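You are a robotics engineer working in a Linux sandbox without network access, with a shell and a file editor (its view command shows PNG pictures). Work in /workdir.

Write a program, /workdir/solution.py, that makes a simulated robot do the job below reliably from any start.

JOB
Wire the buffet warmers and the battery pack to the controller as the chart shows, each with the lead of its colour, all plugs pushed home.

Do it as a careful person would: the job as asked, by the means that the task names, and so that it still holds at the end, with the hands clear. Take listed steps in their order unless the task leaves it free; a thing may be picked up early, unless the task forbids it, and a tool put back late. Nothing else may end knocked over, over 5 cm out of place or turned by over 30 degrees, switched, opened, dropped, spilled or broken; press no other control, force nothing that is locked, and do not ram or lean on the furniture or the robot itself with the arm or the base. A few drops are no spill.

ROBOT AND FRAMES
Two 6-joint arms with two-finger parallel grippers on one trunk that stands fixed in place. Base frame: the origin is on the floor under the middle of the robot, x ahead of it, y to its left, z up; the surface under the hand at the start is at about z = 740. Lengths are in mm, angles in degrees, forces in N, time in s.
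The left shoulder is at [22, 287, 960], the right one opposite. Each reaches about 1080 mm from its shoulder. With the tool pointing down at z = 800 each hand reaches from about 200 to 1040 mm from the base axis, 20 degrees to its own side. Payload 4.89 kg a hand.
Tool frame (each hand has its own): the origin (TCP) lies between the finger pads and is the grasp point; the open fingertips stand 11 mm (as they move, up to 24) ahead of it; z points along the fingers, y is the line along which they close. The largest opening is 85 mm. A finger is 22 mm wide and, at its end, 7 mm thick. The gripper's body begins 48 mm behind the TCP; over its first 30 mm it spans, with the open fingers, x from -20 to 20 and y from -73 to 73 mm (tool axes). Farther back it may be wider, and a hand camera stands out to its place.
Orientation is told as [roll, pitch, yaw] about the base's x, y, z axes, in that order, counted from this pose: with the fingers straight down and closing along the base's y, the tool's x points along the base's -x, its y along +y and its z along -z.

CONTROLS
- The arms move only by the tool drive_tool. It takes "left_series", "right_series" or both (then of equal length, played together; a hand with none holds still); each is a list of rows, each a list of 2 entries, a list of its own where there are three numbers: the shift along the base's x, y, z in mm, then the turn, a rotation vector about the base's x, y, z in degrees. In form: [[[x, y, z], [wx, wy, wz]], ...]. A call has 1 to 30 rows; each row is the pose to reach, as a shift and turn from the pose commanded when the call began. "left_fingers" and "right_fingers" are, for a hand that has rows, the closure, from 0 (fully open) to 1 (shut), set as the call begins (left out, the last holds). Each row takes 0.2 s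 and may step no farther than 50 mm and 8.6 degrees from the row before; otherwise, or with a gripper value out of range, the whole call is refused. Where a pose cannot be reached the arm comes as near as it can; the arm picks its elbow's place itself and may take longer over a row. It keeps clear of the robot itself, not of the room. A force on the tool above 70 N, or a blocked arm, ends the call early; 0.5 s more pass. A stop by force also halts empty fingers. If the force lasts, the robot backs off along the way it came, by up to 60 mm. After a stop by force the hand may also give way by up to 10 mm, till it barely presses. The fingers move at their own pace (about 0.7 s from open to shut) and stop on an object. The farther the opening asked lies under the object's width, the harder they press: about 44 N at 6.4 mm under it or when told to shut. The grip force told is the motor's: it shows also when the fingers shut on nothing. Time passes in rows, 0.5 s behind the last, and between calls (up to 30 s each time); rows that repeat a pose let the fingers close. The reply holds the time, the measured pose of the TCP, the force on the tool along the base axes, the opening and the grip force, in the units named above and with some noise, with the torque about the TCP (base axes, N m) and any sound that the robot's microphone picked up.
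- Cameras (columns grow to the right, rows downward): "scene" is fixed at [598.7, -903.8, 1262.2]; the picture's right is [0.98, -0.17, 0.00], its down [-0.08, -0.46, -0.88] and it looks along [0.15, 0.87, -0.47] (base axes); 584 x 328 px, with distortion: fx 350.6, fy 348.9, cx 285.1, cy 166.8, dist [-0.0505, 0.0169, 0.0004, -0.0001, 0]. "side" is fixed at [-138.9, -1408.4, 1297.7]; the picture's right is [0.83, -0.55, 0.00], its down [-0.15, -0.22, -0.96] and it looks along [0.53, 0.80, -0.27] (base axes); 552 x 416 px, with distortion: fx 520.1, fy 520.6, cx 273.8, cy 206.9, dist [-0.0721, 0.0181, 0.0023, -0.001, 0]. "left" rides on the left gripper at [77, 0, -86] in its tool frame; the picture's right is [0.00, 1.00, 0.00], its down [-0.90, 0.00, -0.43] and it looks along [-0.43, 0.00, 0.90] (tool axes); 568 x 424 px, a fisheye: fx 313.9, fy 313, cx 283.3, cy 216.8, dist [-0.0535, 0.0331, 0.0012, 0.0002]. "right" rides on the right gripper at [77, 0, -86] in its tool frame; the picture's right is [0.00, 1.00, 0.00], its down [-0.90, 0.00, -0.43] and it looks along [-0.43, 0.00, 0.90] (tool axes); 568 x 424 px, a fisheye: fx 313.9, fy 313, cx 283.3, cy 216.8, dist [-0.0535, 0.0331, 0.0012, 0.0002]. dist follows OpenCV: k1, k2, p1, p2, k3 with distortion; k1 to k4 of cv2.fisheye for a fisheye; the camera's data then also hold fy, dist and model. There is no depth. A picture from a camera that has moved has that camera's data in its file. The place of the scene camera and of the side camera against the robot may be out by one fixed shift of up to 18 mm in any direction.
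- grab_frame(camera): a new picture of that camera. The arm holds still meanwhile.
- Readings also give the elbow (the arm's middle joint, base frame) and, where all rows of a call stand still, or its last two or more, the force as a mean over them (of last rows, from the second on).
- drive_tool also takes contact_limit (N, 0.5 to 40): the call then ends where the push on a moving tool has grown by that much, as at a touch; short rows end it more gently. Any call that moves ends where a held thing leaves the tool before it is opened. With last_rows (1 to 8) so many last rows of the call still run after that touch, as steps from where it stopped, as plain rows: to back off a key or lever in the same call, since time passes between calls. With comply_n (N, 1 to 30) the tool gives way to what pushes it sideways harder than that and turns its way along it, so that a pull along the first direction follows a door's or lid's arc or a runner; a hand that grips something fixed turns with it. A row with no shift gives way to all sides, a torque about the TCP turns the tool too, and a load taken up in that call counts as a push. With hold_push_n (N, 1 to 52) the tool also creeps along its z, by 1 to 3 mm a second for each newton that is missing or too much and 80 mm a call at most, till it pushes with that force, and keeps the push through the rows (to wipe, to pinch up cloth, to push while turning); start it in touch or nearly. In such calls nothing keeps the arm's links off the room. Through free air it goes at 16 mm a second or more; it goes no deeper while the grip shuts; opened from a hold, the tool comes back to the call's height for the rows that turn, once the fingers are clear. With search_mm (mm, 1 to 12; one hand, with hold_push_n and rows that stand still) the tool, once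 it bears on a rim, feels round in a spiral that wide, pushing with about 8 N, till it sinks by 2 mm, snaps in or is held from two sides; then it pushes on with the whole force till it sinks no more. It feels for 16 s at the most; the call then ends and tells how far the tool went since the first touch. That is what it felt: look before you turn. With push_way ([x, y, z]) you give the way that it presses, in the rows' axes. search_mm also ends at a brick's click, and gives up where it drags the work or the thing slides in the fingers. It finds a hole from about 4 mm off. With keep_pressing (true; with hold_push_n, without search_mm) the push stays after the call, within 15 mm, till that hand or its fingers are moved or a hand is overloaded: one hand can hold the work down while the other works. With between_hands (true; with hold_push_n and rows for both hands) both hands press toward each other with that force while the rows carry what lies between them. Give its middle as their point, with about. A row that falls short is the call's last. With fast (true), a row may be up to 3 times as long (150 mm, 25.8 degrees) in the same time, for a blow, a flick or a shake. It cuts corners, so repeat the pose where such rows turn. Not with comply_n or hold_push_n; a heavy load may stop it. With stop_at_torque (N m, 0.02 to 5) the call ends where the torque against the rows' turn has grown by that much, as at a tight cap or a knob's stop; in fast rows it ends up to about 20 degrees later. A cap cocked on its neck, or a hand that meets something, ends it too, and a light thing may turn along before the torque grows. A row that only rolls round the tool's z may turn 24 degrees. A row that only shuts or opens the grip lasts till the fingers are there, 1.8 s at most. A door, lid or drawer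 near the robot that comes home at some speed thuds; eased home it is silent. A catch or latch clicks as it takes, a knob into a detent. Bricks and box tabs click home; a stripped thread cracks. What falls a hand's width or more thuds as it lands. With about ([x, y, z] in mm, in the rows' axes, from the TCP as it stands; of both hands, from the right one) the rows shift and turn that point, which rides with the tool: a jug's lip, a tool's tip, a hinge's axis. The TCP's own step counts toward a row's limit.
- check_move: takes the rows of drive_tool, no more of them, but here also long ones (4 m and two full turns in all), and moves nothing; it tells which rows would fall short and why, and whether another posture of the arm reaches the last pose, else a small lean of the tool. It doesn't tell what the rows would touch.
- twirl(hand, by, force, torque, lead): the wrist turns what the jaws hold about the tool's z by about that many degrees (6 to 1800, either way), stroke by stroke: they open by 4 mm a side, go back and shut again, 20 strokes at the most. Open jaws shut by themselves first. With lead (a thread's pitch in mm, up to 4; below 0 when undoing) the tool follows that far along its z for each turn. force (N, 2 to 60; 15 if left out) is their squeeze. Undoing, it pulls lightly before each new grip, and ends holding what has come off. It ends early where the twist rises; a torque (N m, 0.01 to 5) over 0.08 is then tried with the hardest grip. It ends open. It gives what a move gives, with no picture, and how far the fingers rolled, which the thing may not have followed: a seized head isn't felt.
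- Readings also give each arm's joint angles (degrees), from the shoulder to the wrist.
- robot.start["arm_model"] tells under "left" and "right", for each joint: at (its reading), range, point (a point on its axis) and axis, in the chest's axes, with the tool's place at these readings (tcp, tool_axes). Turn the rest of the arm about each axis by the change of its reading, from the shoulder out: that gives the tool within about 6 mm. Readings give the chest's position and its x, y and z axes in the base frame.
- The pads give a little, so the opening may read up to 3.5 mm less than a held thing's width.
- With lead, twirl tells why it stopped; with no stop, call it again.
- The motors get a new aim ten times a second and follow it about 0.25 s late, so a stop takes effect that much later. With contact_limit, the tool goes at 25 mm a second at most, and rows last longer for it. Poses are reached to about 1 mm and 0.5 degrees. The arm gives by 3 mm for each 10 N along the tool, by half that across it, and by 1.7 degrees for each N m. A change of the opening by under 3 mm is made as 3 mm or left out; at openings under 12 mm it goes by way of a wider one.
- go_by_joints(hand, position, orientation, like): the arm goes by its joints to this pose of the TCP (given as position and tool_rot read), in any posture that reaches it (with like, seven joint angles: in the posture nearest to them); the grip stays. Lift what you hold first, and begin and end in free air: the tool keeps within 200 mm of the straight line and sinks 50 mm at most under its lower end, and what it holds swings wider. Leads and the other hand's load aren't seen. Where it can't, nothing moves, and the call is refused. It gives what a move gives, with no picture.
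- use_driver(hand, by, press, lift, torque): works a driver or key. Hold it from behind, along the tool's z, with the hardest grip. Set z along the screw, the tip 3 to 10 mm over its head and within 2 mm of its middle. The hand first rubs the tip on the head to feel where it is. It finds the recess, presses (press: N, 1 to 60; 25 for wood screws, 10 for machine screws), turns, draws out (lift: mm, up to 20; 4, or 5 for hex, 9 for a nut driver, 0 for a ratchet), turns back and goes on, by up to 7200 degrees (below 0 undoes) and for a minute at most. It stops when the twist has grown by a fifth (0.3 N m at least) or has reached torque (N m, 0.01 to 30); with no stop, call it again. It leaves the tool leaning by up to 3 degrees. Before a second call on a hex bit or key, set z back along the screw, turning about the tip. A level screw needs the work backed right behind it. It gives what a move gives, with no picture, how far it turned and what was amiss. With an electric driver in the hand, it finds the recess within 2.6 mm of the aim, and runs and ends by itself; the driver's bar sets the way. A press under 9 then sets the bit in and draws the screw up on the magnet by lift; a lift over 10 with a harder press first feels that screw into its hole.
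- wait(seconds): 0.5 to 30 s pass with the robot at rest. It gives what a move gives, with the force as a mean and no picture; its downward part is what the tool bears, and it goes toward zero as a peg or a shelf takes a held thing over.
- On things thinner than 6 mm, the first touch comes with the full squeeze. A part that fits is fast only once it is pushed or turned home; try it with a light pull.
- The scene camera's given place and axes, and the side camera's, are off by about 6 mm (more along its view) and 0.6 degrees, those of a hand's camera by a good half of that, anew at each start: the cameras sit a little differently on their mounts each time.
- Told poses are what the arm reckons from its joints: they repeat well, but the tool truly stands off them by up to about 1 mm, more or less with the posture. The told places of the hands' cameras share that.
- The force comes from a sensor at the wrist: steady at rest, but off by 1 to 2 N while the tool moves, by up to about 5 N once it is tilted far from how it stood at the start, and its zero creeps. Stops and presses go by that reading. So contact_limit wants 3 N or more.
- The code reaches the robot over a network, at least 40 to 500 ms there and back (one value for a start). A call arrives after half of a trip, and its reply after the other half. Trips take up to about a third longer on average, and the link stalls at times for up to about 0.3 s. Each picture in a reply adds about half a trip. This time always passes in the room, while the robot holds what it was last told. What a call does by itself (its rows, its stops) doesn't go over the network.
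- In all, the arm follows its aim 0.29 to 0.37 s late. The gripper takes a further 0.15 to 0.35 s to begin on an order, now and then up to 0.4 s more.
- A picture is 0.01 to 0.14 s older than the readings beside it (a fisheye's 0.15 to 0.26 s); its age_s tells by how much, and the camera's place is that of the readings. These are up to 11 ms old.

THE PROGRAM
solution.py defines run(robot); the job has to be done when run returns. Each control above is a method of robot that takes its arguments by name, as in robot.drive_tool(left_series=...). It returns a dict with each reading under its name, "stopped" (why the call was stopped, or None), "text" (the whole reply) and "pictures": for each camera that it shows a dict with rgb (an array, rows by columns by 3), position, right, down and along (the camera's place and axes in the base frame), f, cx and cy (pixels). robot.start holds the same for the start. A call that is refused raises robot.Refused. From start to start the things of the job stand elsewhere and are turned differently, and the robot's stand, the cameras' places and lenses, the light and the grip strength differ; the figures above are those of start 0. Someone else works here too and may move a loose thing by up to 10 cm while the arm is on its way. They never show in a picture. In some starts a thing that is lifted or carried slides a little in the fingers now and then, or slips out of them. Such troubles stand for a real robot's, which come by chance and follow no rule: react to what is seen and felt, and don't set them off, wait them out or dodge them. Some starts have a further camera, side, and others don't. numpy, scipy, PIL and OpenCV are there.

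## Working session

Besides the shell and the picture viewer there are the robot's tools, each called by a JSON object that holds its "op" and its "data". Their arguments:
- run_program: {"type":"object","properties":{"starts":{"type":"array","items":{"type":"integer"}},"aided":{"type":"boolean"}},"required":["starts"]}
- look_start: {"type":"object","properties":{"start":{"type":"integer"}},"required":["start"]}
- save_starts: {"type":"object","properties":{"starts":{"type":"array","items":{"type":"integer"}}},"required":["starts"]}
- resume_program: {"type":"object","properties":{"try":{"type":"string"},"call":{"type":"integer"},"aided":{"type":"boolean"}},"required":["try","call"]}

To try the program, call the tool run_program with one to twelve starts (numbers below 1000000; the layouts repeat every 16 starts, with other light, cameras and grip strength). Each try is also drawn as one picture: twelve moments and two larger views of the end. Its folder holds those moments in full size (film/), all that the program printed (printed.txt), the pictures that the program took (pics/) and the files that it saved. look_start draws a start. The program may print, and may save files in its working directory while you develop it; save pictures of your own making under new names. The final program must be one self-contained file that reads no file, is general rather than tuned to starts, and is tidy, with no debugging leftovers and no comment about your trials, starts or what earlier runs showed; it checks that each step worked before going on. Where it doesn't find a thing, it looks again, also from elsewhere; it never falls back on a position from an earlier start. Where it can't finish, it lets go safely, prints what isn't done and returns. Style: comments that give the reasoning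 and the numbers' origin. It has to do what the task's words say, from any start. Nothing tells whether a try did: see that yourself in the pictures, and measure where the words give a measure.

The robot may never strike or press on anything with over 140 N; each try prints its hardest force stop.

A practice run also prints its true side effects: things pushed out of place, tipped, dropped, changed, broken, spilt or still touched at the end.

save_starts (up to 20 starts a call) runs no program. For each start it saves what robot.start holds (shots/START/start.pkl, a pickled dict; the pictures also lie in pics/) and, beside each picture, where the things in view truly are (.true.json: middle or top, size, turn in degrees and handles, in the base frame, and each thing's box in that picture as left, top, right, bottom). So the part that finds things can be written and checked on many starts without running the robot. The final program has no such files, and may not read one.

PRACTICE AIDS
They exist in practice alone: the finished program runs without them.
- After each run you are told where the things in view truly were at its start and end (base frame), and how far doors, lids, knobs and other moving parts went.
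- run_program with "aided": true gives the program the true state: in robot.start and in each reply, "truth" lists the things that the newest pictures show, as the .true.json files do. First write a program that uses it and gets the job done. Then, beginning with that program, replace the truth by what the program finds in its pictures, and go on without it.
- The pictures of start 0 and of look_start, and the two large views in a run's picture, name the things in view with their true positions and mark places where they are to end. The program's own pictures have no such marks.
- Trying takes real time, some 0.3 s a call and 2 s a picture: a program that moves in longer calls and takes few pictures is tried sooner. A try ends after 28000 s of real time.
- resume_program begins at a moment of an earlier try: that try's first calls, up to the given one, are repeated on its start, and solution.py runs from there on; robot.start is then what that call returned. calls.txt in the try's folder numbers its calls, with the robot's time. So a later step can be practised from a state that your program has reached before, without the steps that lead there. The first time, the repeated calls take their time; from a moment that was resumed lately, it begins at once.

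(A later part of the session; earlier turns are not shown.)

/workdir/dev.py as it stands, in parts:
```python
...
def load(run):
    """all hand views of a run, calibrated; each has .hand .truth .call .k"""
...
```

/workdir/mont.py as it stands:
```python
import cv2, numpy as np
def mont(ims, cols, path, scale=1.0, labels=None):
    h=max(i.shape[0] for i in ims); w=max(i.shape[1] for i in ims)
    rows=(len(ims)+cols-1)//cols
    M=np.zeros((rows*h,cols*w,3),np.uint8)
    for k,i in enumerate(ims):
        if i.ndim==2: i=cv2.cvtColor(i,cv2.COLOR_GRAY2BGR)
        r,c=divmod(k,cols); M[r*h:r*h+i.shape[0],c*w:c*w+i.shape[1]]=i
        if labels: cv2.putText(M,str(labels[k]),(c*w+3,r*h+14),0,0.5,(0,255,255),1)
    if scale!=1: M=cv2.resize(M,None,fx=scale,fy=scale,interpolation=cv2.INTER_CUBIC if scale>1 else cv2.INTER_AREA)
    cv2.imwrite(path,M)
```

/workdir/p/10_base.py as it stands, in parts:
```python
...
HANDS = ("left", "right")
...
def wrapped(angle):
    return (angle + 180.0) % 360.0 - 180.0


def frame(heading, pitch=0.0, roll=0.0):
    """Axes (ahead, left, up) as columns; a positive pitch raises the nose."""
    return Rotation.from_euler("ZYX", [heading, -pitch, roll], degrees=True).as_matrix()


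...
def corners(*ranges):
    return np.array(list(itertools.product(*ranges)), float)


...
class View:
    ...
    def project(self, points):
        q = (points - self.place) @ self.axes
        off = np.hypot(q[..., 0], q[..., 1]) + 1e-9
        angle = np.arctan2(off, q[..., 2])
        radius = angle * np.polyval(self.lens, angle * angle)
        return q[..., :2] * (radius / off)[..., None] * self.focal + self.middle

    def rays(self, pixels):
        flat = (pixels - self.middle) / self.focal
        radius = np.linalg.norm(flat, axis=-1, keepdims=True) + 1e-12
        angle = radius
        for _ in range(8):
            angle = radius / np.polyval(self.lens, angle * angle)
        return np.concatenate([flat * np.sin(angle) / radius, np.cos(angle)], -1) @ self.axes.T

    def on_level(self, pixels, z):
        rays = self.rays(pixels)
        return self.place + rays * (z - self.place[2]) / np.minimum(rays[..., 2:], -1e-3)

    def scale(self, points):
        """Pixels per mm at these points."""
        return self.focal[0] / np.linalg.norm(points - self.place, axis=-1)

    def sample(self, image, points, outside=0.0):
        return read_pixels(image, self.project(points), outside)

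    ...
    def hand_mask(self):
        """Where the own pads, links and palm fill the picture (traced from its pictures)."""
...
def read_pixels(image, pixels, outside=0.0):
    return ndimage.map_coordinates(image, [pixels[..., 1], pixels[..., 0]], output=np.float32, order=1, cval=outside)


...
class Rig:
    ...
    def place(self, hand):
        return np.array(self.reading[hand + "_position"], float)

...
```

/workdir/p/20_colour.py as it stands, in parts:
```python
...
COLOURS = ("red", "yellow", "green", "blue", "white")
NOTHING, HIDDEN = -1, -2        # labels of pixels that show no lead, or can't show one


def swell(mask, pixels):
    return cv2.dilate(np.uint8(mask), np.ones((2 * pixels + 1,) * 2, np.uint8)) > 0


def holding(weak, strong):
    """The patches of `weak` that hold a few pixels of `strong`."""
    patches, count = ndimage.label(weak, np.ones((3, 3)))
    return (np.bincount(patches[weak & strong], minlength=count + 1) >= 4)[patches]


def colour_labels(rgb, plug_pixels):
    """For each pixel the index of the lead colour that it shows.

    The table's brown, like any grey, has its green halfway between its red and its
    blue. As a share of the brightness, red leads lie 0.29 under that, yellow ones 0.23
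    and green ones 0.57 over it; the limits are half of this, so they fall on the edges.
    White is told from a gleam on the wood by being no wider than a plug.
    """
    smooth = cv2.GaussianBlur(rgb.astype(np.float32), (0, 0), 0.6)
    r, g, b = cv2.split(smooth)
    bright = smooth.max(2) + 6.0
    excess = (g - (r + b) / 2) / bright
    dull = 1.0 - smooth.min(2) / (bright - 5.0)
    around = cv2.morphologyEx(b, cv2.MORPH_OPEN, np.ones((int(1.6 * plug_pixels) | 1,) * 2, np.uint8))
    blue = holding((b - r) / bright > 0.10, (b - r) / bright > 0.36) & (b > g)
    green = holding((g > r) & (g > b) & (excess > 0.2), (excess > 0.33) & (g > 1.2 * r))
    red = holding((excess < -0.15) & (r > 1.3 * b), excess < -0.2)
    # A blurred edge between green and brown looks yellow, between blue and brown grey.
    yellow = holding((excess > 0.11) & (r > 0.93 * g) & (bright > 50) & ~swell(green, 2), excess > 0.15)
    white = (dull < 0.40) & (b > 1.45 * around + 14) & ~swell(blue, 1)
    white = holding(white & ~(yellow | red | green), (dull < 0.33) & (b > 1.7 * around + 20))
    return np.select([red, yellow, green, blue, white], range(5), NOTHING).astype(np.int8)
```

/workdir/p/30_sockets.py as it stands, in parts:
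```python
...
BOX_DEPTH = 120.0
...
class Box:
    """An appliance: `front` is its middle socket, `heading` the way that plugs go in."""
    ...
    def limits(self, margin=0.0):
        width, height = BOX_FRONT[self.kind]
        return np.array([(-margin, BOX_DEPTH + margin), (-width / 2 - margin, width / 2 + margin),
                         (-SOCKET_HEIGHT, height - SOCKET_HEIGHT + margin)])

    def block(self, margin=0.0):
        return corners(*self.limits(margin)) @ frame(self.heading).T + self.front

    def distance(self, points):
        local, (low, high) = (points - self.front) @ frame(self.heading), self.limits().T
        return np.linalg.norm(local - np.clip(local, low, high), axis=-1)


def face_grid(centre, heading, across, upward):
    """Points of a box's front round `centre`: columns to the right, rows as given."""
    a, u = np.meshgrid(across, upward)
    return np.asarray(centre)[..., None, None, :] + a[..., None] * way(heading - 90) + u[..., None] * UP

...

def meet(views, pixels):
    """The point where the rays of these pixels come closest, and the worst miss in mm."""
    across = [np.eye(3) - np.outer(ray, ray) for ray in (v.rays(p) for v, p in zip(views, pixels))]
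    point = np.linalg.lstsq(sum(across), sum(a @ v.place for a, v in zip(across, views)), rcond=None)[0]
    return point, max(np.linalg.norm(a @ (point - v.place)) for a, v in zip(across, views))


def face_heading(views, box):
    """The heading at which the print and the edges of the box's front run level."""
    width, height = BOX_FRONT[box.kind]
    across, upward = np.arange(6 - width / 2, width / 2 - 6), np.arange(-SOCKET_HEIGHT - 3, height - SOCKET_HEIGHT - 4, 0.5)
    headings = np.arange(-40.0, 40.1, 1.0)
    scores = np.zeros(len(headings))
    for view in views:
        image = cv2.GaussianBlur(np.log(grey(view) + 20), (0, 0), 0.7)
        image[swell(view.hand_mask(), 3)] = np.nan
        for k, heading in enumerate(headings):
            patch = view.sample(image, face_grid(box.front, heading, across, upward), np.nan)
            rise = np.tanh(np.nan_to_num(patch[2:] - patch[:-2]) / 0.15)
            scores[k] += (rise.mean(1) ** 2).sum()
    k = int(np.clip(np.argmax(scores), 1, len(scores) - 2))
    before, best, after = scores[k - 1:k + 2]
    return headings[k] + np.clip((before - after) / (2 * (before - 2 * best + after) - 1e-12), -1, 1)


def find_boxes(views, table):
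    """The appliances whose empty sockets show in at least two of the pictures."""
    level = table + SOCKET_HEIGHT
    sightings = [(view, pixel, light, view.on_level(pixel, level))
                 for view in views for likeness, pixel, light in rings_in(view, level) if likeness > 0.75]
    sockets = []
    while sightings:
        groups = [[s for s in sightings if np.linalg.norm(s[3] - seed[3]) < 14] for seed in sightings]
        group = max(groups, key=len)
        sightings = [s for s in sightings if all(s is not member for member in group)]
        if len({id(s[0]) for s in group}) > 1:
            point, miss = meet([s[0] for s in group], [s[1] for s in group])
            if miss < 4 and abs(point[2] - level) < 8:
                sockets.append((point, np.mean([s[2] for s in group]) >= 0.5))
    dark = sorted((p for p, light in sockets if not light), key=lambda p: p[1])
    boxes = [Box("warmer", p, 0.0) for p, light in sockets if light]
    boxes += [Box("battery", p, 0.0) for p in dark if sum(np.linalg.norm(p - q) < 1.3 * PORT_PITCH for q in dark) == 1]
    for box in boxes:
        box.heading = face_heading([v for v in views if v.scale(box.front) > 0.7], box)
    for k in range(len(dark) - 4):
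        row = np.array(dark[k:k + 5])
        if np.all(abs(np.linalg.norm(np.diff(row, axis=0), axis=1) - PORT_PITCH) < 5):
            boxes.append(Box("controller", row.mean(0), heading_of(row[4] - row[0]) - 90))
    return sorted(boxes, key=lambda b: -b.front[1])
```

View /workdir/v/a.png

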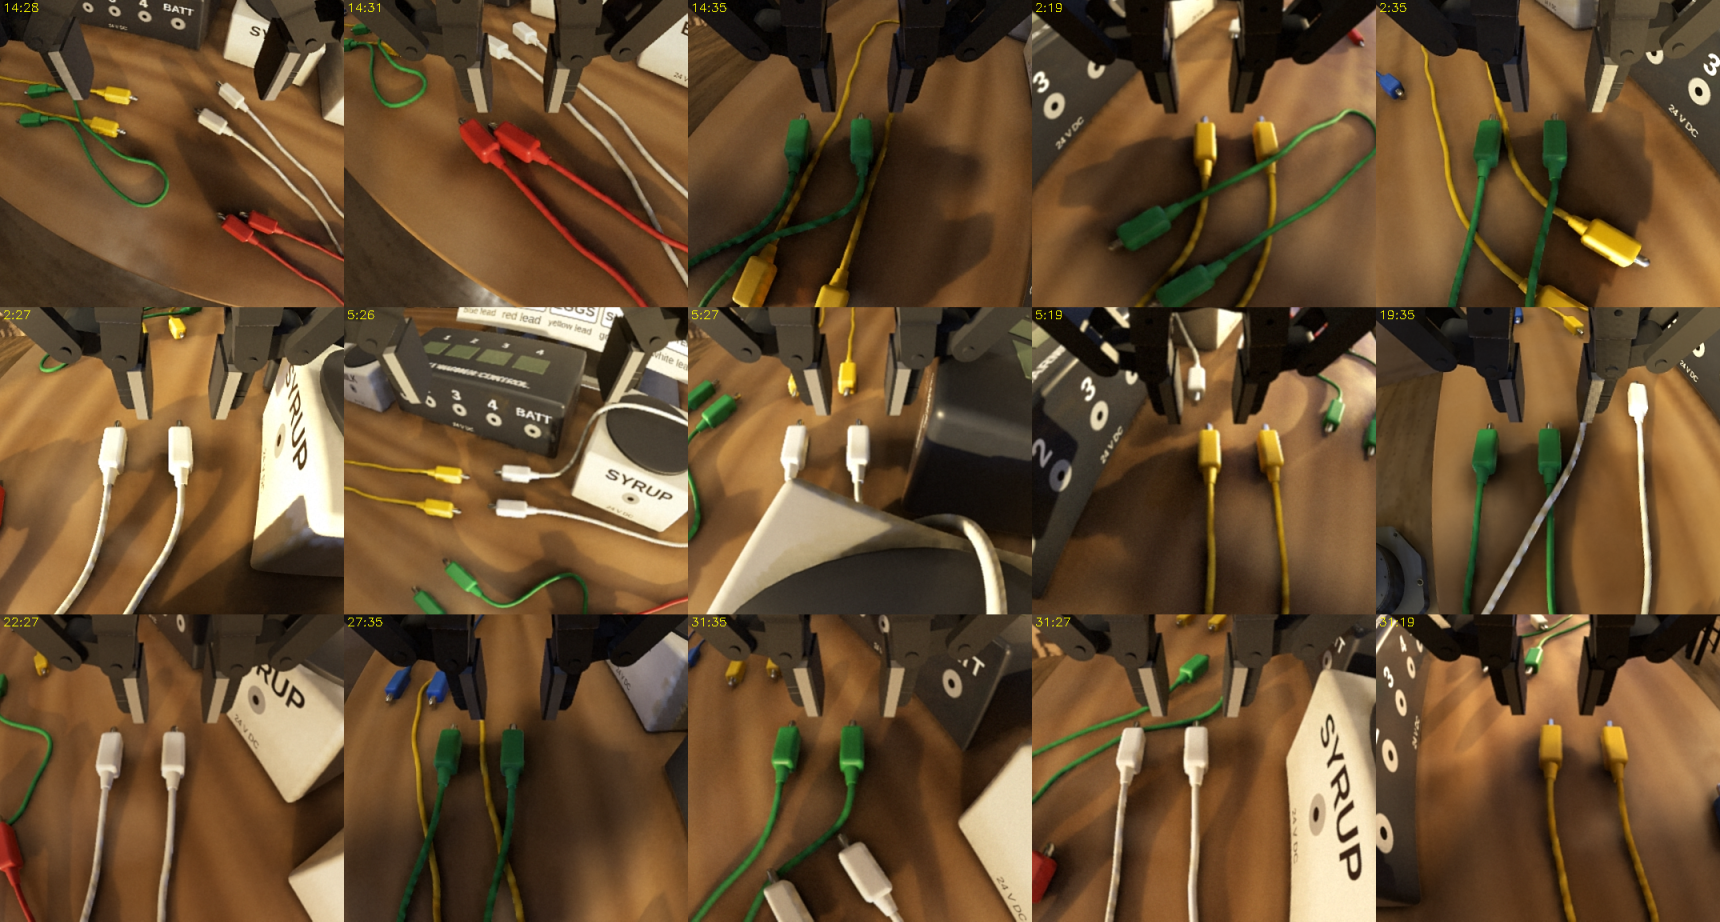

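```bash
cd /workdir && python - <<'E'
s=open('p/20_colour.py').read()
s=s.replace('''NOTHING, HIDDEN = -1, -2        # labels of pixels that show no lead, or can't show one
''','''NOTHING = -1                # the label of a pixel that shows no lead
''')
s=s.replace('''    yellow = holding((excess > 0.11) & (r > 0.93 * g) & (bright > 50) & ~swell(green, 2), excess > 0.15)
''','''    yellow = (excess > 0.10) & (r > 0.93 * g) & (bright > 40) & ~swell(green, 2)
    yellow = holding(yellow, (excess > 0.14) & (dull > 0.6))
''')
s=s.replace('(b - r) / bright > 0.36)','(b - r) / bright > 0.30)')
open('p/20_colour.py','w').write(s)
E
cat > p/40_leads.py <<'E'


# ---------------------------------------------------------------- leads and plugs
# A plug is a square body with a pin ahead and a sleeve behind, where the cable leaves.
# Sizes in mm from the middle of the body, measured in close pictures and by the jaws.

PLUG_HALF_LENGTH, PLUG_HALF_WIDTH = 16.0, 7.0
PIN_TIP, SLEEVE_END = 26.0, 27.0
CABLE_RADIUS = 2.5
PLUG_BODY = np.vstack([corners(*[(-r, r) for r in (PLUG_HALF_LENGTH - 1, PLUG_HALF_WIDTH - 1, PLUG_HALF_WIDTH - 1) + bulge])
                       for bulge in np.eye(3)])     # edges rounded off by 1 mm


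class Plug:
    def __init__(self, colour, centre, heading, pitch=0.0, roll=0.0):
        self.colour, self.centre = colour, np.array(centre, float)
        self.heading, self.pitch, self.roll = wrapped(heading), pitch, (roll + 45) % 90 - 45

    def at(self, points):
        """From the plug's own frame (x toward the pin) to the base frame."""
        return np.asarray(points, float) @ frame(self.heading, self.pitch, self.roll).T + self.centre

    def local(self, points):
        return (points - self.centre) @ frame(self.heading, self.pitch)

    def distance(self, points, behind=PLUG_HALF_LENGTH, ahead=PLUG_HALF_LENGTH):
        """From the plug's axis."""
        local = self.local(points)
        return np.linalg.norm(local - np.clip(local, (-behind, 0, 0), (ahead, 0, 0)), axis=-1)


class Sight:
    """A picture sorted by the leads' colours."""

    def __init__(self, view, boxes, table):
        self.view, self.boxes, self.maps = view, boxes, {}
        self.labels = colour_labels(view.rgb, 20.0 * view.focal[0] / max(view.place[2] - table, 120.0))
        self.hand = swell(view.hand_mask(), 2)
        self.labels[self.hand] = NOTHING
        # White can't be told from the white warmers or the white print on the other boxes.
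        self.on_boxes = view.outline([box.block(2.5) for box in boxes])
        self.labels[self.on_boxes & (self.labels == COLOURS.index("white"))] = NOTHING

    def unseen(self, colour):
        return self.hand | self.on_boxes if colour == "white" else self.hand

    def inset(self, colour):
        """How many pixels inside a patch of that colour each pixel lies; negative outside."""
        if colour not in self.maps:
            own = self.labels == COLOURS.index(colour)
            # A crossing cable or a gleam must not cut a plug in two.
            bridged = cv2.morphologyEx(np.uint8(own), cv2.MORPH_CLOSE, cv2.getStructuringElement(cv2.MORPH_ELLIPSE, (15, 15)))
            own |= (bridged > 0) & swell(~own & (self.labels != NOTHING), 2)
            gaps, _ = ndimage.label(~own)
            own |= (np.bincount(gaps.ravel()) < 60)[gaps]
            inside, outside = (cv2.distanceTransform(np.uint8(m), cv2.DIST_L2, cv2.DIST_MASK_PRECISE) for m in (own, ~own))
            self.maps[colour] = cv2.GaussianBlur(np.where(own, inside - 0.5, 0.5 - outside), (0, 0), 0.6)
        return self.maps[colour]

    def thickness(self, colour, points):
        """The inset in mm at these points; NaN where this picture can't tell."""
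        pixels = self.view.project(points)
        inset = read_pixels(self.inset(colour), pixels, np.nan) / self.view.scale(points)
        inset[read_pixels(self.unseen(colour).view(np.uint8), pixels) > 0] = np.nan
        doubtful = (read_pixels(self.on_boxes.view(np.uint8), pixels) > 0) & (inset < 0)
        covered = np.any([box.hides(self.view.place, points[doubtful]) for box in self.boxes], 0)
        inset[doubtful] = np.where(covered, np.nan, inset[doubtful])
        return inset


class Survey:
    """What several pictures, taken while nothing moved, tell about the leads.

    A point lies in a lead if it falls on that colour in each picture that shows it.
    The least of its insets is the radius of the ball that fits there: 2.5 mm in a
    cable, 7 mm in a plug.
    """

    def __init__(self, sights, table):
        self.sights, self.table = sights, table
        self.clouds, self.found = {}, {}

    def thickness(self, colour, points):
        insets = np.sort([sight.thickness(colour, points) for sight in self.sights], 0)
        seen = np.isfinite(insets).sum(0)
        # One picture in five may be wrong. Two agree by chance too often to be believed in mid-air.
        least = np.take_along_axis(insets, (seen // 5)[None], 0)[0]
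        return np.where(seen >= np.where(points[..., 2] < self.table + 16, 2, 3), least, np.nan)

    def cloud(self, colour):
        """Points along the middle of that lead, as rows of x, y, z and radius."""
        if colour not in self.clouds:
            heights, found = np.arange(CABLE_RADIUS, 125.0, 2.0), [np.zeros((0, 4))]
            for sight in self.sights:
                inset = sight.inset(colour)
                ridge = np.argwhere((inset > 0) & (inset > cv2.dilate(inset, np.ones((3, 3))) - 0.3))[:, ::-1]
                ridge = ridge[np.unique(ridge // 4, axis=0, return_index=True)[1]].astype(float)
                if len(ridge):
                    points = sight.view.on_level(ridge[:, None], self.table + heights[:, None])
                    radii = np.nan_to_num(self.thickness(colour, points), nan=-9.0)
                    best = np.arange(len(ridge)), np.argmax(radii - 0.6 * np.tanh(heights / 30), 1)   # in doubt, low
                    found.append(np.c_[points[best], radii[best]][radii[best] > 0.3])
            found = np.vstack(found)
            found = found[np.argsort(-found[:, 3])]
            found = found[found[:, 0] < max(box.front[0] for box in self.sights[0].boxes) + BOX_DEPTH - 15]
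            self.clouds[colour] = found[np.sort(np.unique(found[:, :3] // 3, axis=0, return_index=True)[1])]
        return self.clouds[colour]

    def plugs(self, colour):
        if colour not in self.found:
            cloud, fits = self.cloud(colour), []
            seeds = cloud[cloud[:, 3] > 5.0, :3]
            for _ in range(6):
                if not len(seeds):
                    break
                plug, agreement = self.fit(self.guess(colour, seeds[0]))
                if agreement > 0.6 and all(other.distance(plug.centre) > 10 for _, other in fits):
                    fits.append((agreement, plug))
                    seeds = seeds[np.r_[True, plug.distance(seeds[1:], SLEEVE_END) > 9]]
                seeds = seeds[np.linalg.norm(seeds - seeds[0], axis=1) > 10]
            for agreement, plug in fits: plug.agreement = agreement  # note
            self.found[colour] = [plug for _, plug in sorted(fits, key=lambda f: -f[0])[:2]]
        return self.found[colour]

    def guess(self, colour, seed):
        """The best of many poses round the seed: probes in the plug want colour, those round it none."""
        inner = np.array([(x, 0, 0, r) for x, r in ((12, 4), (8, 7), (4, 7), (0, 7), (-4, 7), (-8, 7), (-12, 5),
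                                                    (-19, 3), (-23, 3), (-27, 2), (-31, 1), (-35, 0))])
        outer = np.array([(x, side * y, 0, r) for side in (1, -1)
                          for x, y, r in ((30, 0, -2), (22, 7, -1), (11, 12, -1), (0, 12, -1), (-11, 12, -1), (-25, 9, -1))])
        low = seed - 54.0
        field = self.thickness(colour, low + 3.0 * np.moveaxis(np.indices((37, 37, 37)), 0, -1))
        centres = seed + corners(np.arange(-12, 13, 2), np.arange(-12, 13, 2), (-4, -2, 0, 2, 4))
        centres = np.vstack([seed, centres[self.thickness(colour, centres) > 5.0]])
        turns = corners(np.arange(0, 360, 12), (0, -20, 20, -45, -70))
        probes = np.array([np.vstack([inner, outer])[:, :3] @ frame(*turn).T for turn in turns])
        cells = (centres[:, None, None] + probes - low) / 3.0
        radii = ndimage.map_coordinates(field, np.moveaxis(cells, -1, 0), order=1, cval=np.nan)
        faults = np.concatenate([inner[:, 3] - radii[..., :len(inner)], radii[..., len(inner):] - outer[:, 3]], -1)
        cost = np.nan_to_num(np.clip(faults, 0, 3), nan=1.0).sum(-1) + abs(turns[:, 1]) / 20
        centre, turn = np.unravel_index(np.argmin(cost), cost.shape)
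        return Plug(colour, centres[centre], *turns[turn])

    def outline(self, sight, plug):
        """Points of the body (in the plug's frame) that should lie on the colour's edge."""
        view, share = sight.view, np.linspace(0.1, 0.9, 5)[:, None, None]
        hull = PLUG_BODY[cv2.convexHull(np.float32(view.project(plug.at(PLUG_BODY))), returnPoints=False)[:, 0]]
        long = np.linalg.norm(hull - np.roll(hull, 1, 0), axis=1) > 5
        points = (hull * share + np.roll(hull, 1, 0) * (1 - share))[:, long].reshape(-1, 3)
        pixels = view.project(plug.at(points))
        ends = view.project(plug.at([(x, 0, 0) for x in (-28, -24, -20, -16, 16, 20, 24)]))
        clear = np.linalg.norm(pixels[:, None] - ends, axis=2).min(1) > 5.5 * view.scale(plug.centre)
        foreign = sight.unseen(plug.colour) | ~np.isin(sight.labels, (NOTHING, COLOURS.index(plug.colour)))
        return points[clear & (read_pixels(swell(foreign, 2).view(np.uint8), pixels, 1.0) == 0)]

    def fit(self, plug):
        """Lay the body's outline on the colour's edge. Returns the plug and the share that agrees."""
        for gate in (2.0, 1.0, 0.5):
            outlines = [(sight, self.outline(sight, plug)) for sight in self.sights]
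            outlines = [(sight, points) for sight, points in outlines if len(points) > 7]
            if len(outlines) < 2:
                return plug, 0.0

            def misses(p):
                trial = np.r_[p[:6]]
                turn = frame(*trial[3:])
                edges = [(sight.view.sample(sight.inset(plug.colour), points @ turn.T + p[:3]) - p[6]) / sight.view.scale(p[:3])
                         for sight, points in outlines]
                # Weak pulls: most plugs lie flat, and blur widens a patch by under a pixel.
                return np.r_[np.concatenate(edges), p[4] / 30, p[5] / 60, p[6] / 2]

            fit = least_squares(misses, np.r_[plug.centre, plug.heading, plug.pitch, plug.roll, 0.0],
                                loss="cauchy", f_scale=gate, x_scale=(1, 1, 1, 4, 4, 8, 1), max_nfev=12)
            plug = Plug(plug.colour, fit.x[:3], *fit.x[3:6])
        return plug, np.mean(abs(fit.fun[:-3]) < 1.0) * (abs(fit.x[6]) < 2.5)
E
python - <<'E'
s=open('/workdir/p/30_sockets.py').read()
s=s.replace('''        return np.linalg.norm(local - np.clip(local, low, high), axis=-1)
''','''        return np.linalg.norm(local - np.clip(local, low, high), axis=-1)

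    def hides(self, eye, points):
        start, span = (eye - self.front) @ frame(self.heading), (points - eye) @ frame(self.heading)
        crossings = (self.limits(1.0) - start[:, None]) / (span[..., None] + 1e-9)
        return np.maximum(crossings.min(-1).max(-1), 0) < np.minimum(crossings.max(-1).min(-1), 1)
''')
open('/workdir/p/30_sockets.py','w').write(s)
E
cat >> dev.py <<'E'
LOC=['010_start13']+[f'011_start{s}' for s in (2,5,14,19,22,24,27,31)]
def boxes_of(run,V):
    cf=f'/workdir/v/boxes_{run}.pkl'
    if os.path.exists(cf): return [Box(*b) for b in pickle.load(open(cf,'rb'))]
    B=find_boxes([v for v in V if v.opening>60],740); pickle.dump([(b.kind,b.front,b.heading) for b in B],open(cf,'wb')); return B
def draw_plug(im,v,p,S=1,col=(255,0,255)):
    h=cv2.convexHull(np.float32(v.project(p.at(PLUG_BODY))))
    cv2.polylines(im,[np.int32(((h+.5)*S-.5)*16)],True,col,1,cv2.LINE_AA,4)
    a,b=(v.project(p.at([(16,0,0),(26,0,0)]))+.5)*S-.5
    cv2.line(im,tuple(np.int32(a*16)),tuple(np.int32(b*16)),col,1,cv2.LINE_AA,4)
E
cat > t8.py <<'E'
from dev import *
for run in LOC:
    V,c,r=load(run); B=boxes_of(run,V); print(run,len(B))
    for i,col in enumerate(('yellow','blue','white','red','green')):
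        t0=time.time()
        S=Survey([Sight(v,B,740) for v in V[16+4*i:19+4*i]],740)
        S4=Survey(S.sights+[Sight(V[19+4*i],B,740)],740)
        T=np.array([t['centre'] for t in c[0][2]['truth'] if t['name']==col+' plug'])
        out=[]
        for p in S.plugs(col):
            e=p.centre-T[np.argmin(np.linalg.norm(T-p.centre,axis=1))]
            q,a=S4.fit(p)
            out.append(f'{e@frame(p.heading)} {p.heading:.0f} {p.pitch:.0f} {p.roll:.0f} a{p.agreement:.2f} d{np.linalg.norm(q.centre-p.centre):.1f},{wrapped(q.heading-p.heading):.0f}')
        print(' ',col[0],' | '.join(out),f'{time.time()-t0:.1f}s')
E
python t8.py
```

```text
010_start13 5
  y [ 1.  -0.9  1.8] -65 -5 -3 a0.97 d0.1,1 | [ 1.4 -1.5  2.5] -65 -0 -9 a0.89 d0.5,0 0.4s
  b [ 1.3 -0.6  0.9] -92 0 -9 a0.90 d0.2,-0 | [ 0.6 -0.1  0.4] -90 -186 6 a0.85 d1.9,-1 0.3s
  w [-0.8 -0.2  0.5] 63 -0 -3 a0.98 d0.2,0 | [-1.9 -1.1  2. ] 65 2 -2 a0.88 d0.2,-1 0.4s
  r [-1.  -0.7 -0.5] 54 2 0 a0.97 d0.4,-0 | [-0.8 -0.5 -0.8] 53 3 1 a0.93 d0.2,0 0.3s
  g [-0.5 -0.   0.5] 65 2 7 a0.98 d0.2,1 | [-0.8 -0.1  0.6] 65 0 0 a0.97 d0.3,2 0.3s
011_start2 6
  y [-1.5 -1.2  1.2] -61 -6 -15 a0.97 d1.0,1 | [-1.7 -0.4 -0.9] -63 -3 -9 a0.87 d0.8,1 0.3s
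  b [-1.3 -0.6 -0. ] -62 -4 -7 a0.88 d0.4,-1 | [-2.5 -0.9 -2. ] -65 6 -3 a0.81 d0.9,1 0.3s
  w [1.3 0.4 1.6] 106 7 14 a0.93 d0.3,-1 | [ 1.1 -0.4  0.5] 105 3 -7 a0.87 d0.3,0 0.4s
  r [ 1.7 -0.1  0.1] 113 -2 10 a0.93 d0.3,1 | [ 1.2 -0.2 -0.5] 116 1 -6 a0.79 d0.5,1 0.3s
  g [ 1.4  1.  -0.2] 63 0 -3 a0.95 d0.3,0 | [1.9 0.8 0. ] 63 2 1 a0.90 d0.5,-0 0.4s
011_start5 6
  y [ 1.6 -0.9 -1.7] -75 0 -8 a0.88 d1.8,2 | [ 1.7 -1.4 -0.4] -74 3 -14 a0.84 d1.3,1 0.4s
  b [ 0.5 -1.4 -0.1] -73 -1 -13 a0.90 d0.3,-0 | [-0.7 -0.6 -0.3] -71 5 -0 a0.86 d0.5,1 0.3s
  w [-0.3  0.6  2.1] 108 6 11 a0.90 d0.8,-0 | [-0.1  0.3  1.7] 107 -2 1 a0.80 d0.3,-0 0.4s
  r [1.2 0.4 0.2] 114 -2 7 a1.00 d0.1,2 | [ 1.6 -0.2 -0.7] 114 -1 1 a0.70 d0.8,2 0.4s
  g [-0.1 -0.5 -0.5] 72 3 7 a0.91 d0.3,1 | [-0.5 -0.2  0.2] 74 15 0 a0.87 d0.8,-1 0.4s
011_start14 6
  y [ 0.4 -1.7  1.8] -84 -5 -9 a0.95 d0.8,3 | [ 0.2 -0.7  0.2] -82 -0 -1 a0.84 d0.6,2 0.3s
  b [ 0.5 -1.4 -0.1] -84 0 1 a0.90 d1.2,-4 | [ 1.3 -0.2  0.2] -85 -8 -2 a0.75 d0.8,1 0.3s
  w [-0.4  0.8  0.8] 76 -0 2 a0.98 d0.2,0 | [-0.1  0.4  1.3] 62 -1 -3 a0.95 d1.0,-1 0.3s
  r [-0.6 -0.3 -0.1] 75 -0 2 a0.78 d0.8,-3 0.4s
  g [ 0.1 -0.2 -1.2] 117 6 7 a0.95 d2.0,-1 | [ 3.3  1.5 10.8] 109 -68 -4 a0.61 d10.5,8 0.4s
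011_start19 6
  y [-0.3 -0.5  0.2] -83 2 -1 a0.91 d1.1,2 | [ 0.3 -1.2  0.9] -83 5 -10 a0.84 d0.4,-0 0.4s
  b [ 0.7 -1.2  0.7] -94 6 -11 a0.92 d0.4,-0 | [-0.5 -0.9  0. ] -94 -0 4 a0.80 d0.7,-1 0.3s
  w [-0.3 -0.3  0.9] 67 1 5 a0.95 d0.2,1 | [-0.1 -0.6  1.3] 67 1 -0 a0.95 d0.4,-0 0.3s
  r [-1.4 -0.2  0.1] 106 -1 4 a0.92 d0.4,0 | [ 0.  -1.  -1.6] 107 3 -1 a0.91 d2.3,0 0.3s
  g [-0.8 -0.2  1.1] 78 3 3 a0.97 d0.3,1 | [-1.5 -0.2  1.2] 79 -4 1 a0.90 d0.1,-0 0.3s
011_start22 6
  y [ 0.8 -0.4  0.8] -80 -0 0 a0.95 d1.0,-2 | [ 1.5  0.4 -0.6] -77 -17 9 a0.91 d0.6,-0 0.3s
  b [ 0.6 -0.1 -0.9] -110 1 11 a0.94 d0.1,-1 | [ 0.1 -0.3  0.6] -106 -0 -9 a0.93 d0.1,0 0.3s
  w [-1.6  0.1  0.6] 67 5 -4 a0.95 d0.3,-0 | [-1.2 -0.3 -0.3] 69 -3 2 a0.87 d0.6,2 0.3s
  r [0.8 0.5 0.4] 101 1 -0 a0.82 d0.8,-1 | [-0.6 -0.3 -1.4] 94 -7 1 a0.76 d0.8,1 0.3s
  g [-1.5 -0.5 -0.3] 90 2 6 a0.86 d0.6,3 | [-1.8 -0.4 -0.4] 92 3 -2 a0.83 d1.4,-1 0.3s
011_start24 {'left': (array([ 2.8, -1. ,  3.7, -0.1, -0.2,  0.1]), np.float64(0.37308551154858527)), 'right': (array([-1.8,  1.5,  0.2, -0.1,  0.2, -0.1]), np.float64(0.4178524151671876))}
011_start24 5
  y [ 1.2 -0.6 -0. ] -123 -4 -7 a0.92 d0.7,-1 | [0.  0.2 0.3] -124 -2 6 a0.89 d0.2,-1 0.3s
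  b [-0.3 -0.4  1.5] -89 5 -28 a0.91 d0.4,1 | [-0.5 -0.1  0.3] -90 -12 -7 a0.83 d0.4,-2 0.3s
  w [-0.4  0.1  0.5] 73 5 1 a0.98 d0.2,0 | [-0.8 -0.   0.6] 71 -6 4 a0.90 d0.5,0 0.3s
  r [-0.  -0.6 -1.5] 91 10 -2 a0.85 d1.0,-0 | [-0.8 -0.4 -1.2] 88 -6 -2 a0.84 d0.8,-0 0.3s
  g [ 0.6 -0.1  0.2] 107 0 2 a0.86 d1.2,-1 | [-0.4  0.1  0.6] 106 -6 0 a0.85 d0.5,2 0.3s
011_start27 6
  y [ 1.2 -2.   1. ] -80 -12 -7 a0.94 d0.6,-1 | [ 2.3 -0.9 -0.5] -79 -5 -6 a0.93 d1.3,-0 0.4s
  b [ 1.2 -0.9  1.6] -98 -5 -12 a1.00 d0.3,-2 | [ 0.6 -0.8  0.2] -103 -3 7 a0.93 d0.2,-1 0.3s
  w [-0.7  1.1  0.3] 101 6 14 a0.96 d0.2,0 | [-0.7  1.  -0.7] 101 5 -5 a0.87 d0.7,-0 0.4s
  r [ 0.5  0.4 -1.3] 71 -1 3 a0.91 d0.5,0 | [ 0.9  0.1 -2. ] 71 -7 -0 a0.87 d0.9,1 0.3s
  g [-0.6  1.1 -0.2] 83 -0 13 a0.96 d0.3,0 | [-0.2  0.4 -1. ] 85 2 4 a0.95 d0.4,-0 0.4s
011_start31 6
  y [-0.2  0.5  2.3] -107 5 -14 a0.93 d0.7,3 | [-0.4  0.4  3.3] -106 -0 12 a0.78 d2.0,-0 0.4s
  b [-0.7 -0.2  1.5] -102 -6 -12 a0.93 d0.2,-0 | [-0.4  0.5  1.1] -105 9 8 a0.88 d0.9,-0 0.4s
  w [-0.5  1.1  1.8] 97 9 13 a0.95 d0.4,0 | [-0.8  0.7  1.4] 97 6 1 a0.89 d1.6,2 0.4s
  r [-0.4  0.3 -0.2] 78 1 2 a0.98 d0.8,-1 | [ 0.2  0.3 -0.8] 77 0 1 a0.83 d0.8,1 0.3s
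  g [-1.  -0.2  0.5] 66 -3 -2 a0.95 d0.1,-1 | [-0.6  0.2 -0.1] 67 9 7 a0.95 d0.2,0 0.4s
```

```bash
cd /workdir && python - <<'E'
s=open('p/40_leads.py').read()
a=s.index("            def misses(p):"); 
s=s[:a]+'''            start = np.r_[plug.centre, plug.heading, plug.pitch, plug.roll, 0.0]

            def misses(change):
                *_, pitch, roll, widening = p = start + change
                turn = frame(*p[3:6])
                edges = [(sight.view.sample(sight.inset(plug.colour), points @ turn.T + p[:3]) - widening)
                         / sight.view.scale(p[:3]) for sight, points in outlines]
                # Weak pulls: most plugs lie flat, and blur widens a patch by under a pixel.
                return np.r_[np.concatenate(edges), pitch / 12, roll / 40, widening / 2]

            fit = least_squares(misses, np.zeros(7), loss="cauchy", f_scale=gate, x_scale=(1, 1, 1, 4, 4, 8, 1), max_nfev=12)
            plug = Plug(plug.colour, (start + fit.x)[:3], *(start + fit.x)[3:6])
        return plug, np.mean(abs(fit.fun[:-3]) < 1.0) * (abs(fit.x[6]) < 2.5)
'''
open('p/40_leads.py','w').write(s)
E
cat >> dev.py <<'E'
def crop(v,P,plugs,half=40,out=220,sight=None,col=None):
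    c=np.round(v.project(P)).astype(int); r=int(half*v.scale(P)); S=6
    im=cv2.resize(np.ascontiguousarray(v.rgb[...,::-1]),None,fx=S,fy=S,interpolation=cv2.INTER_CUBIC)
    if sight is not None:
        m=cv2.resize(sight.inset(col),None,fx=S,fy=S,interpolation=cv2.INTER_LINEAR)>0
        cv2.drawContours(im,cv2.findContours(np.uint8(m),cv2.RETR_LIST,cv2.CHAIN_APPROX_NONE)[0],-1,(255,255,0),2)
    for p in plugs:
        h=cv2.convexHull(np.float32(v.project(p.at(PLUG_BODY)))); cv2.polylines(im,[np.int32((h+.5)*S-.5)],True,(255,0,255),2)
        a,b=np.int32((v.project(p.at([(16,0,0),(26,0,0)]))+.5)*S-.5); cv2.line(im,tuple(a),tuple(b),(255,0,255),2)
    im=cv2.copyMakeBorder(im,*(r*S+600,)*4,cv2.BORDER_CONSTANT); c=np.clip(c,-90,(650,510))
    return cv2.rotate(cv2.resize(im[c[1]*S+600:(c[1]+2*r)*S+600,c[0]*S+600:(c[0]+2*r)*S+600],(out,out),interpolation=cv2.INTER_AREA),cv2.ROTATE_180)
E
cat > t9.py <<'E'
from dev import *
ims=[]
for run,col in (('011_start14','green'),('011_start14','red'),('011_start31','yellow'),('011_start22','yellow'),('011_start2','blue'),('010_start13','blue'),('011_start24','red'),('011_start5','white')):
    V,c,r=load(run); B=boxes_of(run,V); i=('yellow','blue','white','red','green').index(col)
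    S=Survey([Sight(v,B,740) for v in V[16+4*i:20+4*i]],740)
    T=np.array([t['centre'] for t in c[0][2]['truth'] if t['name']==col+' plug'])
    ims+=[crop(s.view,T.mean(0),S.plugs(col),45,220,s,col) for s in S.sights]
mont(ims,8,'v/a.png')
E
python t9.py
```

```text
(no output)
```

View /workdir/v/a.png

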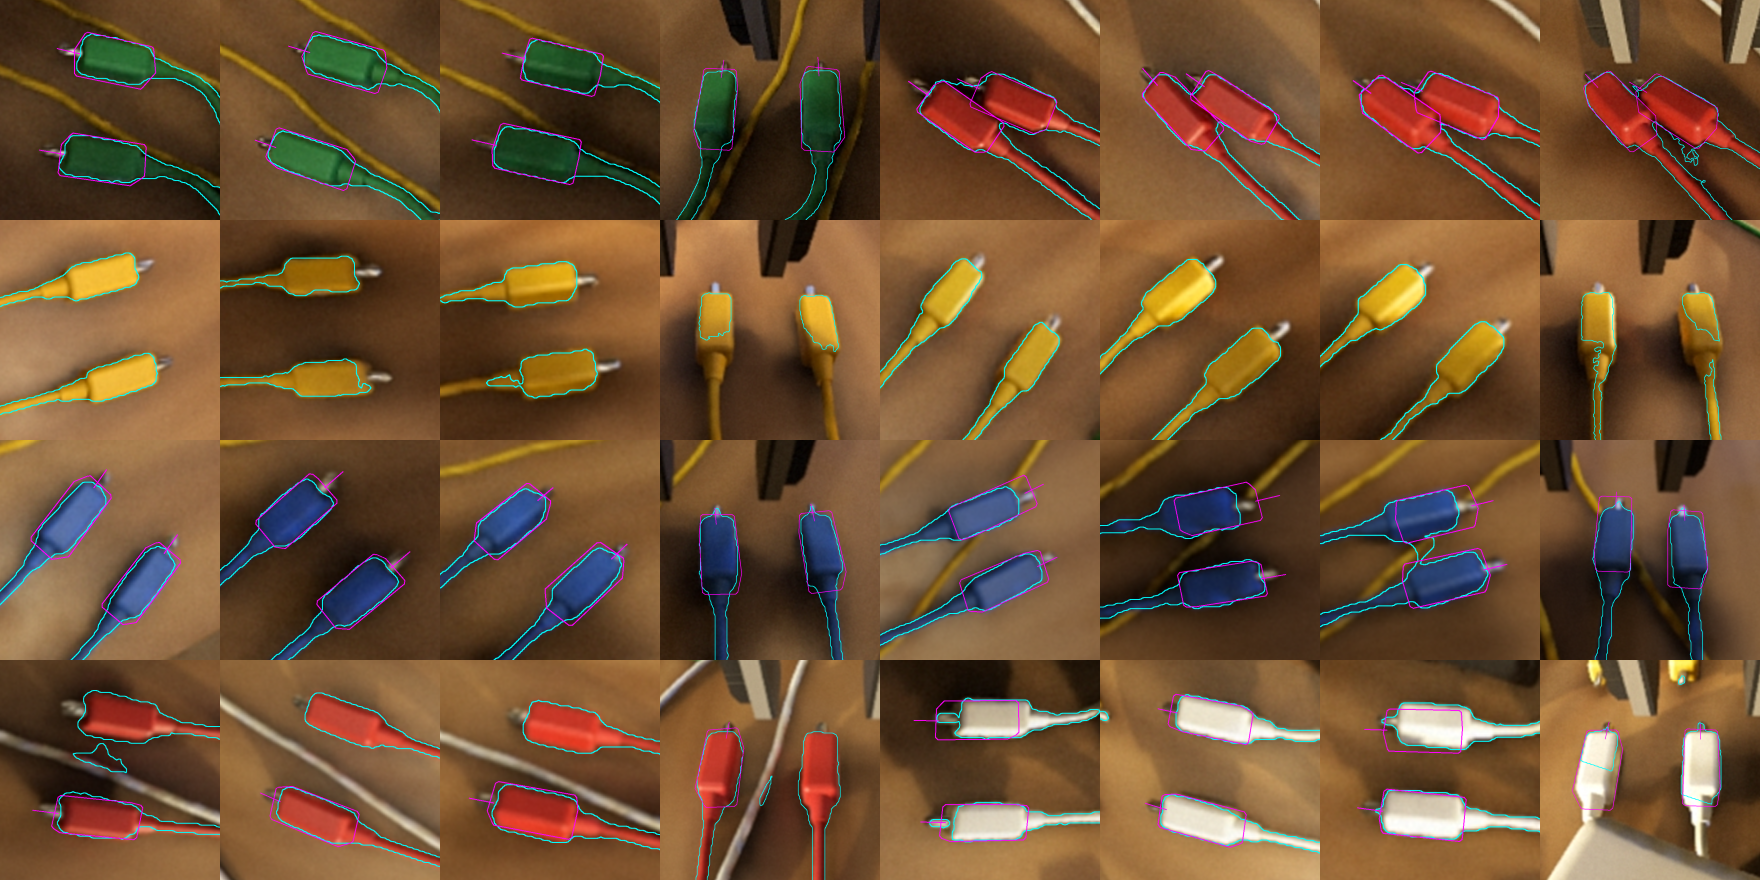

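```bash
cd /workdir && cat > t10.py <<'E'
from dev import *
D={}
for run in LOC:
    V,c,r=load(run); B=boxes_of(run,V)
    T=[(t['name'].split()[0],np.array(t['centre'])) for t in c[0][2]['truth'] if 'plug' in t['name']]
    ctrl=[b for b in B if b.kind=='controller'][0]
    for v in V[:12]+V[16:]:
        sm=cv2.GaussianBlur(v.rgb.astype(np.float32),(0,0),0.6); s=Sight(v,B,740)
        bad=s.hand|swell(s.on_boxes,3)
        for col,P in T:
            if v.scale(P)<1.0: continue
            px=v.project(P); m=np.zeros(bad.shape,np.uint8); 
            if abs(px).max()>2000: continue
            cv2.circle(m,tuple(np.int32(np.round(px))),int(5*v.scale(P)),1,-1); m=(m>0)&~bad
            D.setdefault((run,v.hand,col),[]).append(sm[m])
        yy,xx=np.indices(bad.shape); W=v.on_level(np.dstack([xx,yy]).astype(float),740)
        m=(W[...,0]>ctrl.front[0]-230)&(W[...,0]<ctrl.front[0]+20)&(abs(W[...,1])<450)&~bad
        # drop anything that is not locally smooth in chroma
        ch=np.log(sm+10); ch=ch-ch[...,1:2]; md=np.dstack([cv2.medianBlur(np.uint8(np.clip(ch[...,i]*60+128,0,255)),41) for i in range(3)])
        lab=swell((s.labels>0),6)|swell(ch[...,0]>0.95,6)|swell(holding(ch[...,2]-(md[...,2]-128.)/60<-0.25,ch[...,2]-(md[...,2]-128.)/60<-0.5),4)
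        D.setdefault((run,v.hand,'table'),[]).append(sm[m&~lab][::15])
D={k:np.vstack(x) for k,x in D.items()}; pickle.dump(D,open('v/colstat.pkl','wb'))
E
cat > t11.py <<'E'
from dev import *
D=pickle.load(open('v/colstat.pkl','rb')); ims=[];lab=[]
for run in LOC:
  for h in HANDS:
    im=np.zeros((280,280,3),np.uint8)
    for g in np.arange(0,1.3,.2): cv2.line(im,(int(g*220),0),(int(g*220),280),(50,50,50)); cv2.line(im,(0,int(270-g*220)),(280,int(270-g*220)),(50,50,50))
    for col,c in (('table',(120,120,120)),('white',(255,255,255)),('red',(0,0,255)),('yellow',(0,255,255))):
        if (run,h,col) not in D: continue
        x=D[run,h,col]; x=x[x.max(1)>35]; u=x[:,1]/(x[:,0]+1e-3); w=x[:,2]/(x[:,0]+1e-3)
        im[np.clip(270-w*220,0,279).astype(int),np.clip(u*220,0,279).astype(int)]=c
    ims.append(im); lab.append(run[9:]+h[0])
mont(ims,6,'v/a.png',1,lab)
E
python t10.py && python t11.py
```

```text
Traceback (most recent call last):
  File "/workdir/t10.py", line 6, in <module>
    ctrl=[b for b in B if b.kind=='controller'][0]
         ~~~~~~~~~~~~~~~~~~~~~~~~~~~~~~~~~~~~~~^^^
IndexError: list index out of range
```

View /workdir/v/a.png

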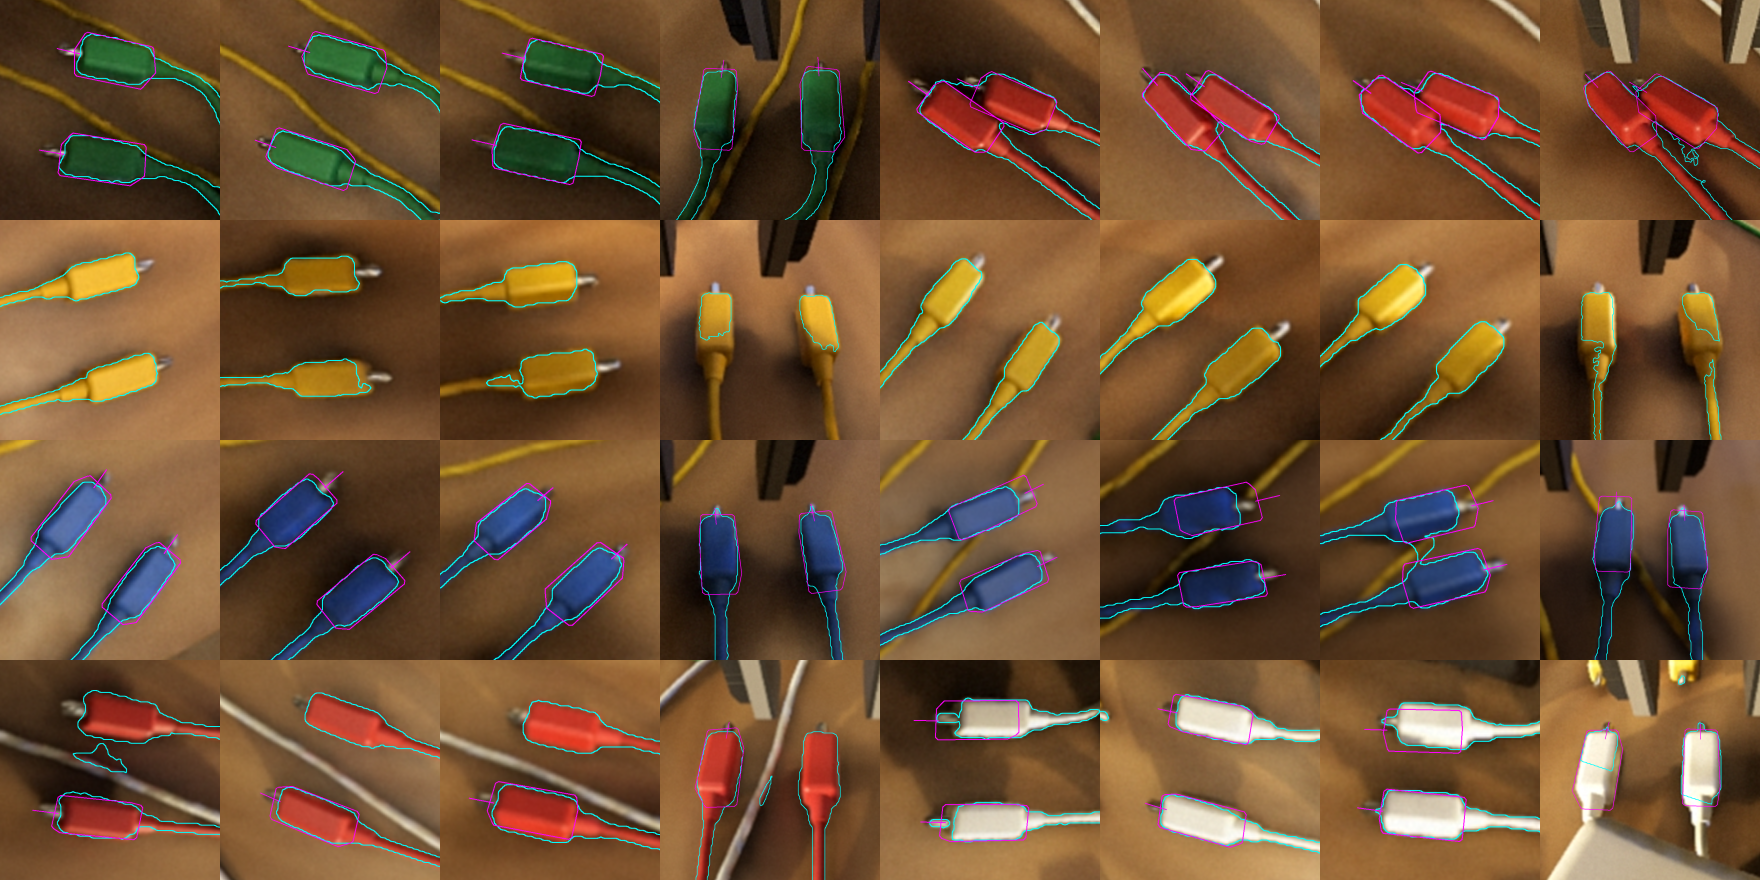

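```bash
cd /workdir && python - <<'E'
s=open('p/30_sockets.py').read()
a=s.index("def meet("); b=s.index("def face_heading")
s=s[:a]+'''def meet(views, pixels):
    """The point where the rays of these pixels cross, strays left out; None if they don't."""
    lines = [(view.place, view.rays(pixel)) for view, pixel in zip(views, pixels)]
    while len(lines) > 1:
        across = [np.eye(3) - np.outer(ray, ray) for _, ray in lines]
        point = np.linalg.lstsq(sum(across), sum(a @ eye for a, (eye, _) in zip(across, lines)), rcond=None)[0]
        misses = [np.linalg.norm(a @ (point - eye)) for a, (eye, _) in zip(across, lines)]
        if max(misses) < 2.5:
            return point
        del lines[np.argmax(misses)]
    return None


'''+s[b:]
s=s.replace('''            point, miss = meet([s[0] for s in group], [s[1] for s in group])
            if miss < 4 and abs(point[2] - level) < 8:''','''            point = meet([s[0] for s in group], [s[1] for s in group])
            if point is not None and abs(point[2] - level) < 8:''')
open('p/30_sockets.py','w').write(s)
E
rm v/boxes_*; python - <<'E'
import os; os.chdir('/workdir')
from dev import *
for run in LOC:
    V,c,r=load(run); B=boxes_of(run,V); print(run,[b.kind[0] for b in B],np.array([b.front[2] for b in B]))
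E
python t10.py && python t11.py
```

```text
010_start13 ['w', 'w', 'c', 'w', 'w', 'b'] [782.  781.8 782.2 782.4 782.6 782.6]
011_start2 ['w', 'w', 'c', 'w', 'w', 'b'] [780.3 780.6 780.9 780.8 781.7 781.2]
011_start5 ['w', 'w', 'c', 'w', 'w', 'b'] [781.5 782.  781.6 782.2 781.6 781.5]
011_start14 ['w', 'w', 'c', 'w', 'w', 'b'] [781.6 781.9 782.2 782.4 782.  781.8]
011_start19 ['w', 'w', 'c', 'w', 'w', 'b'] [781.3 781.6 781.8 782.1 782.  781.8]
011_start22 ['w', 'w', 'c', 'w', 'w', 'b'] [782.2 781.1 781.3 781.4 781.7 781.4]
011_start24 ['w', 'w', 'c', 'w', 'w', 'b'] [782.4 781.8 781.6 781.7 781.5 781.3]
011_start27 ['w', 'w', 'c', 'w', 'w', 'b'] [781.8 781.7 781.5 781.4 781.1 780.5]
011_start31 ['w', 'w', 'c', 'w', 'w', 'b'] [782.5 782.2 782.4 782.3 782.  782.2]
```

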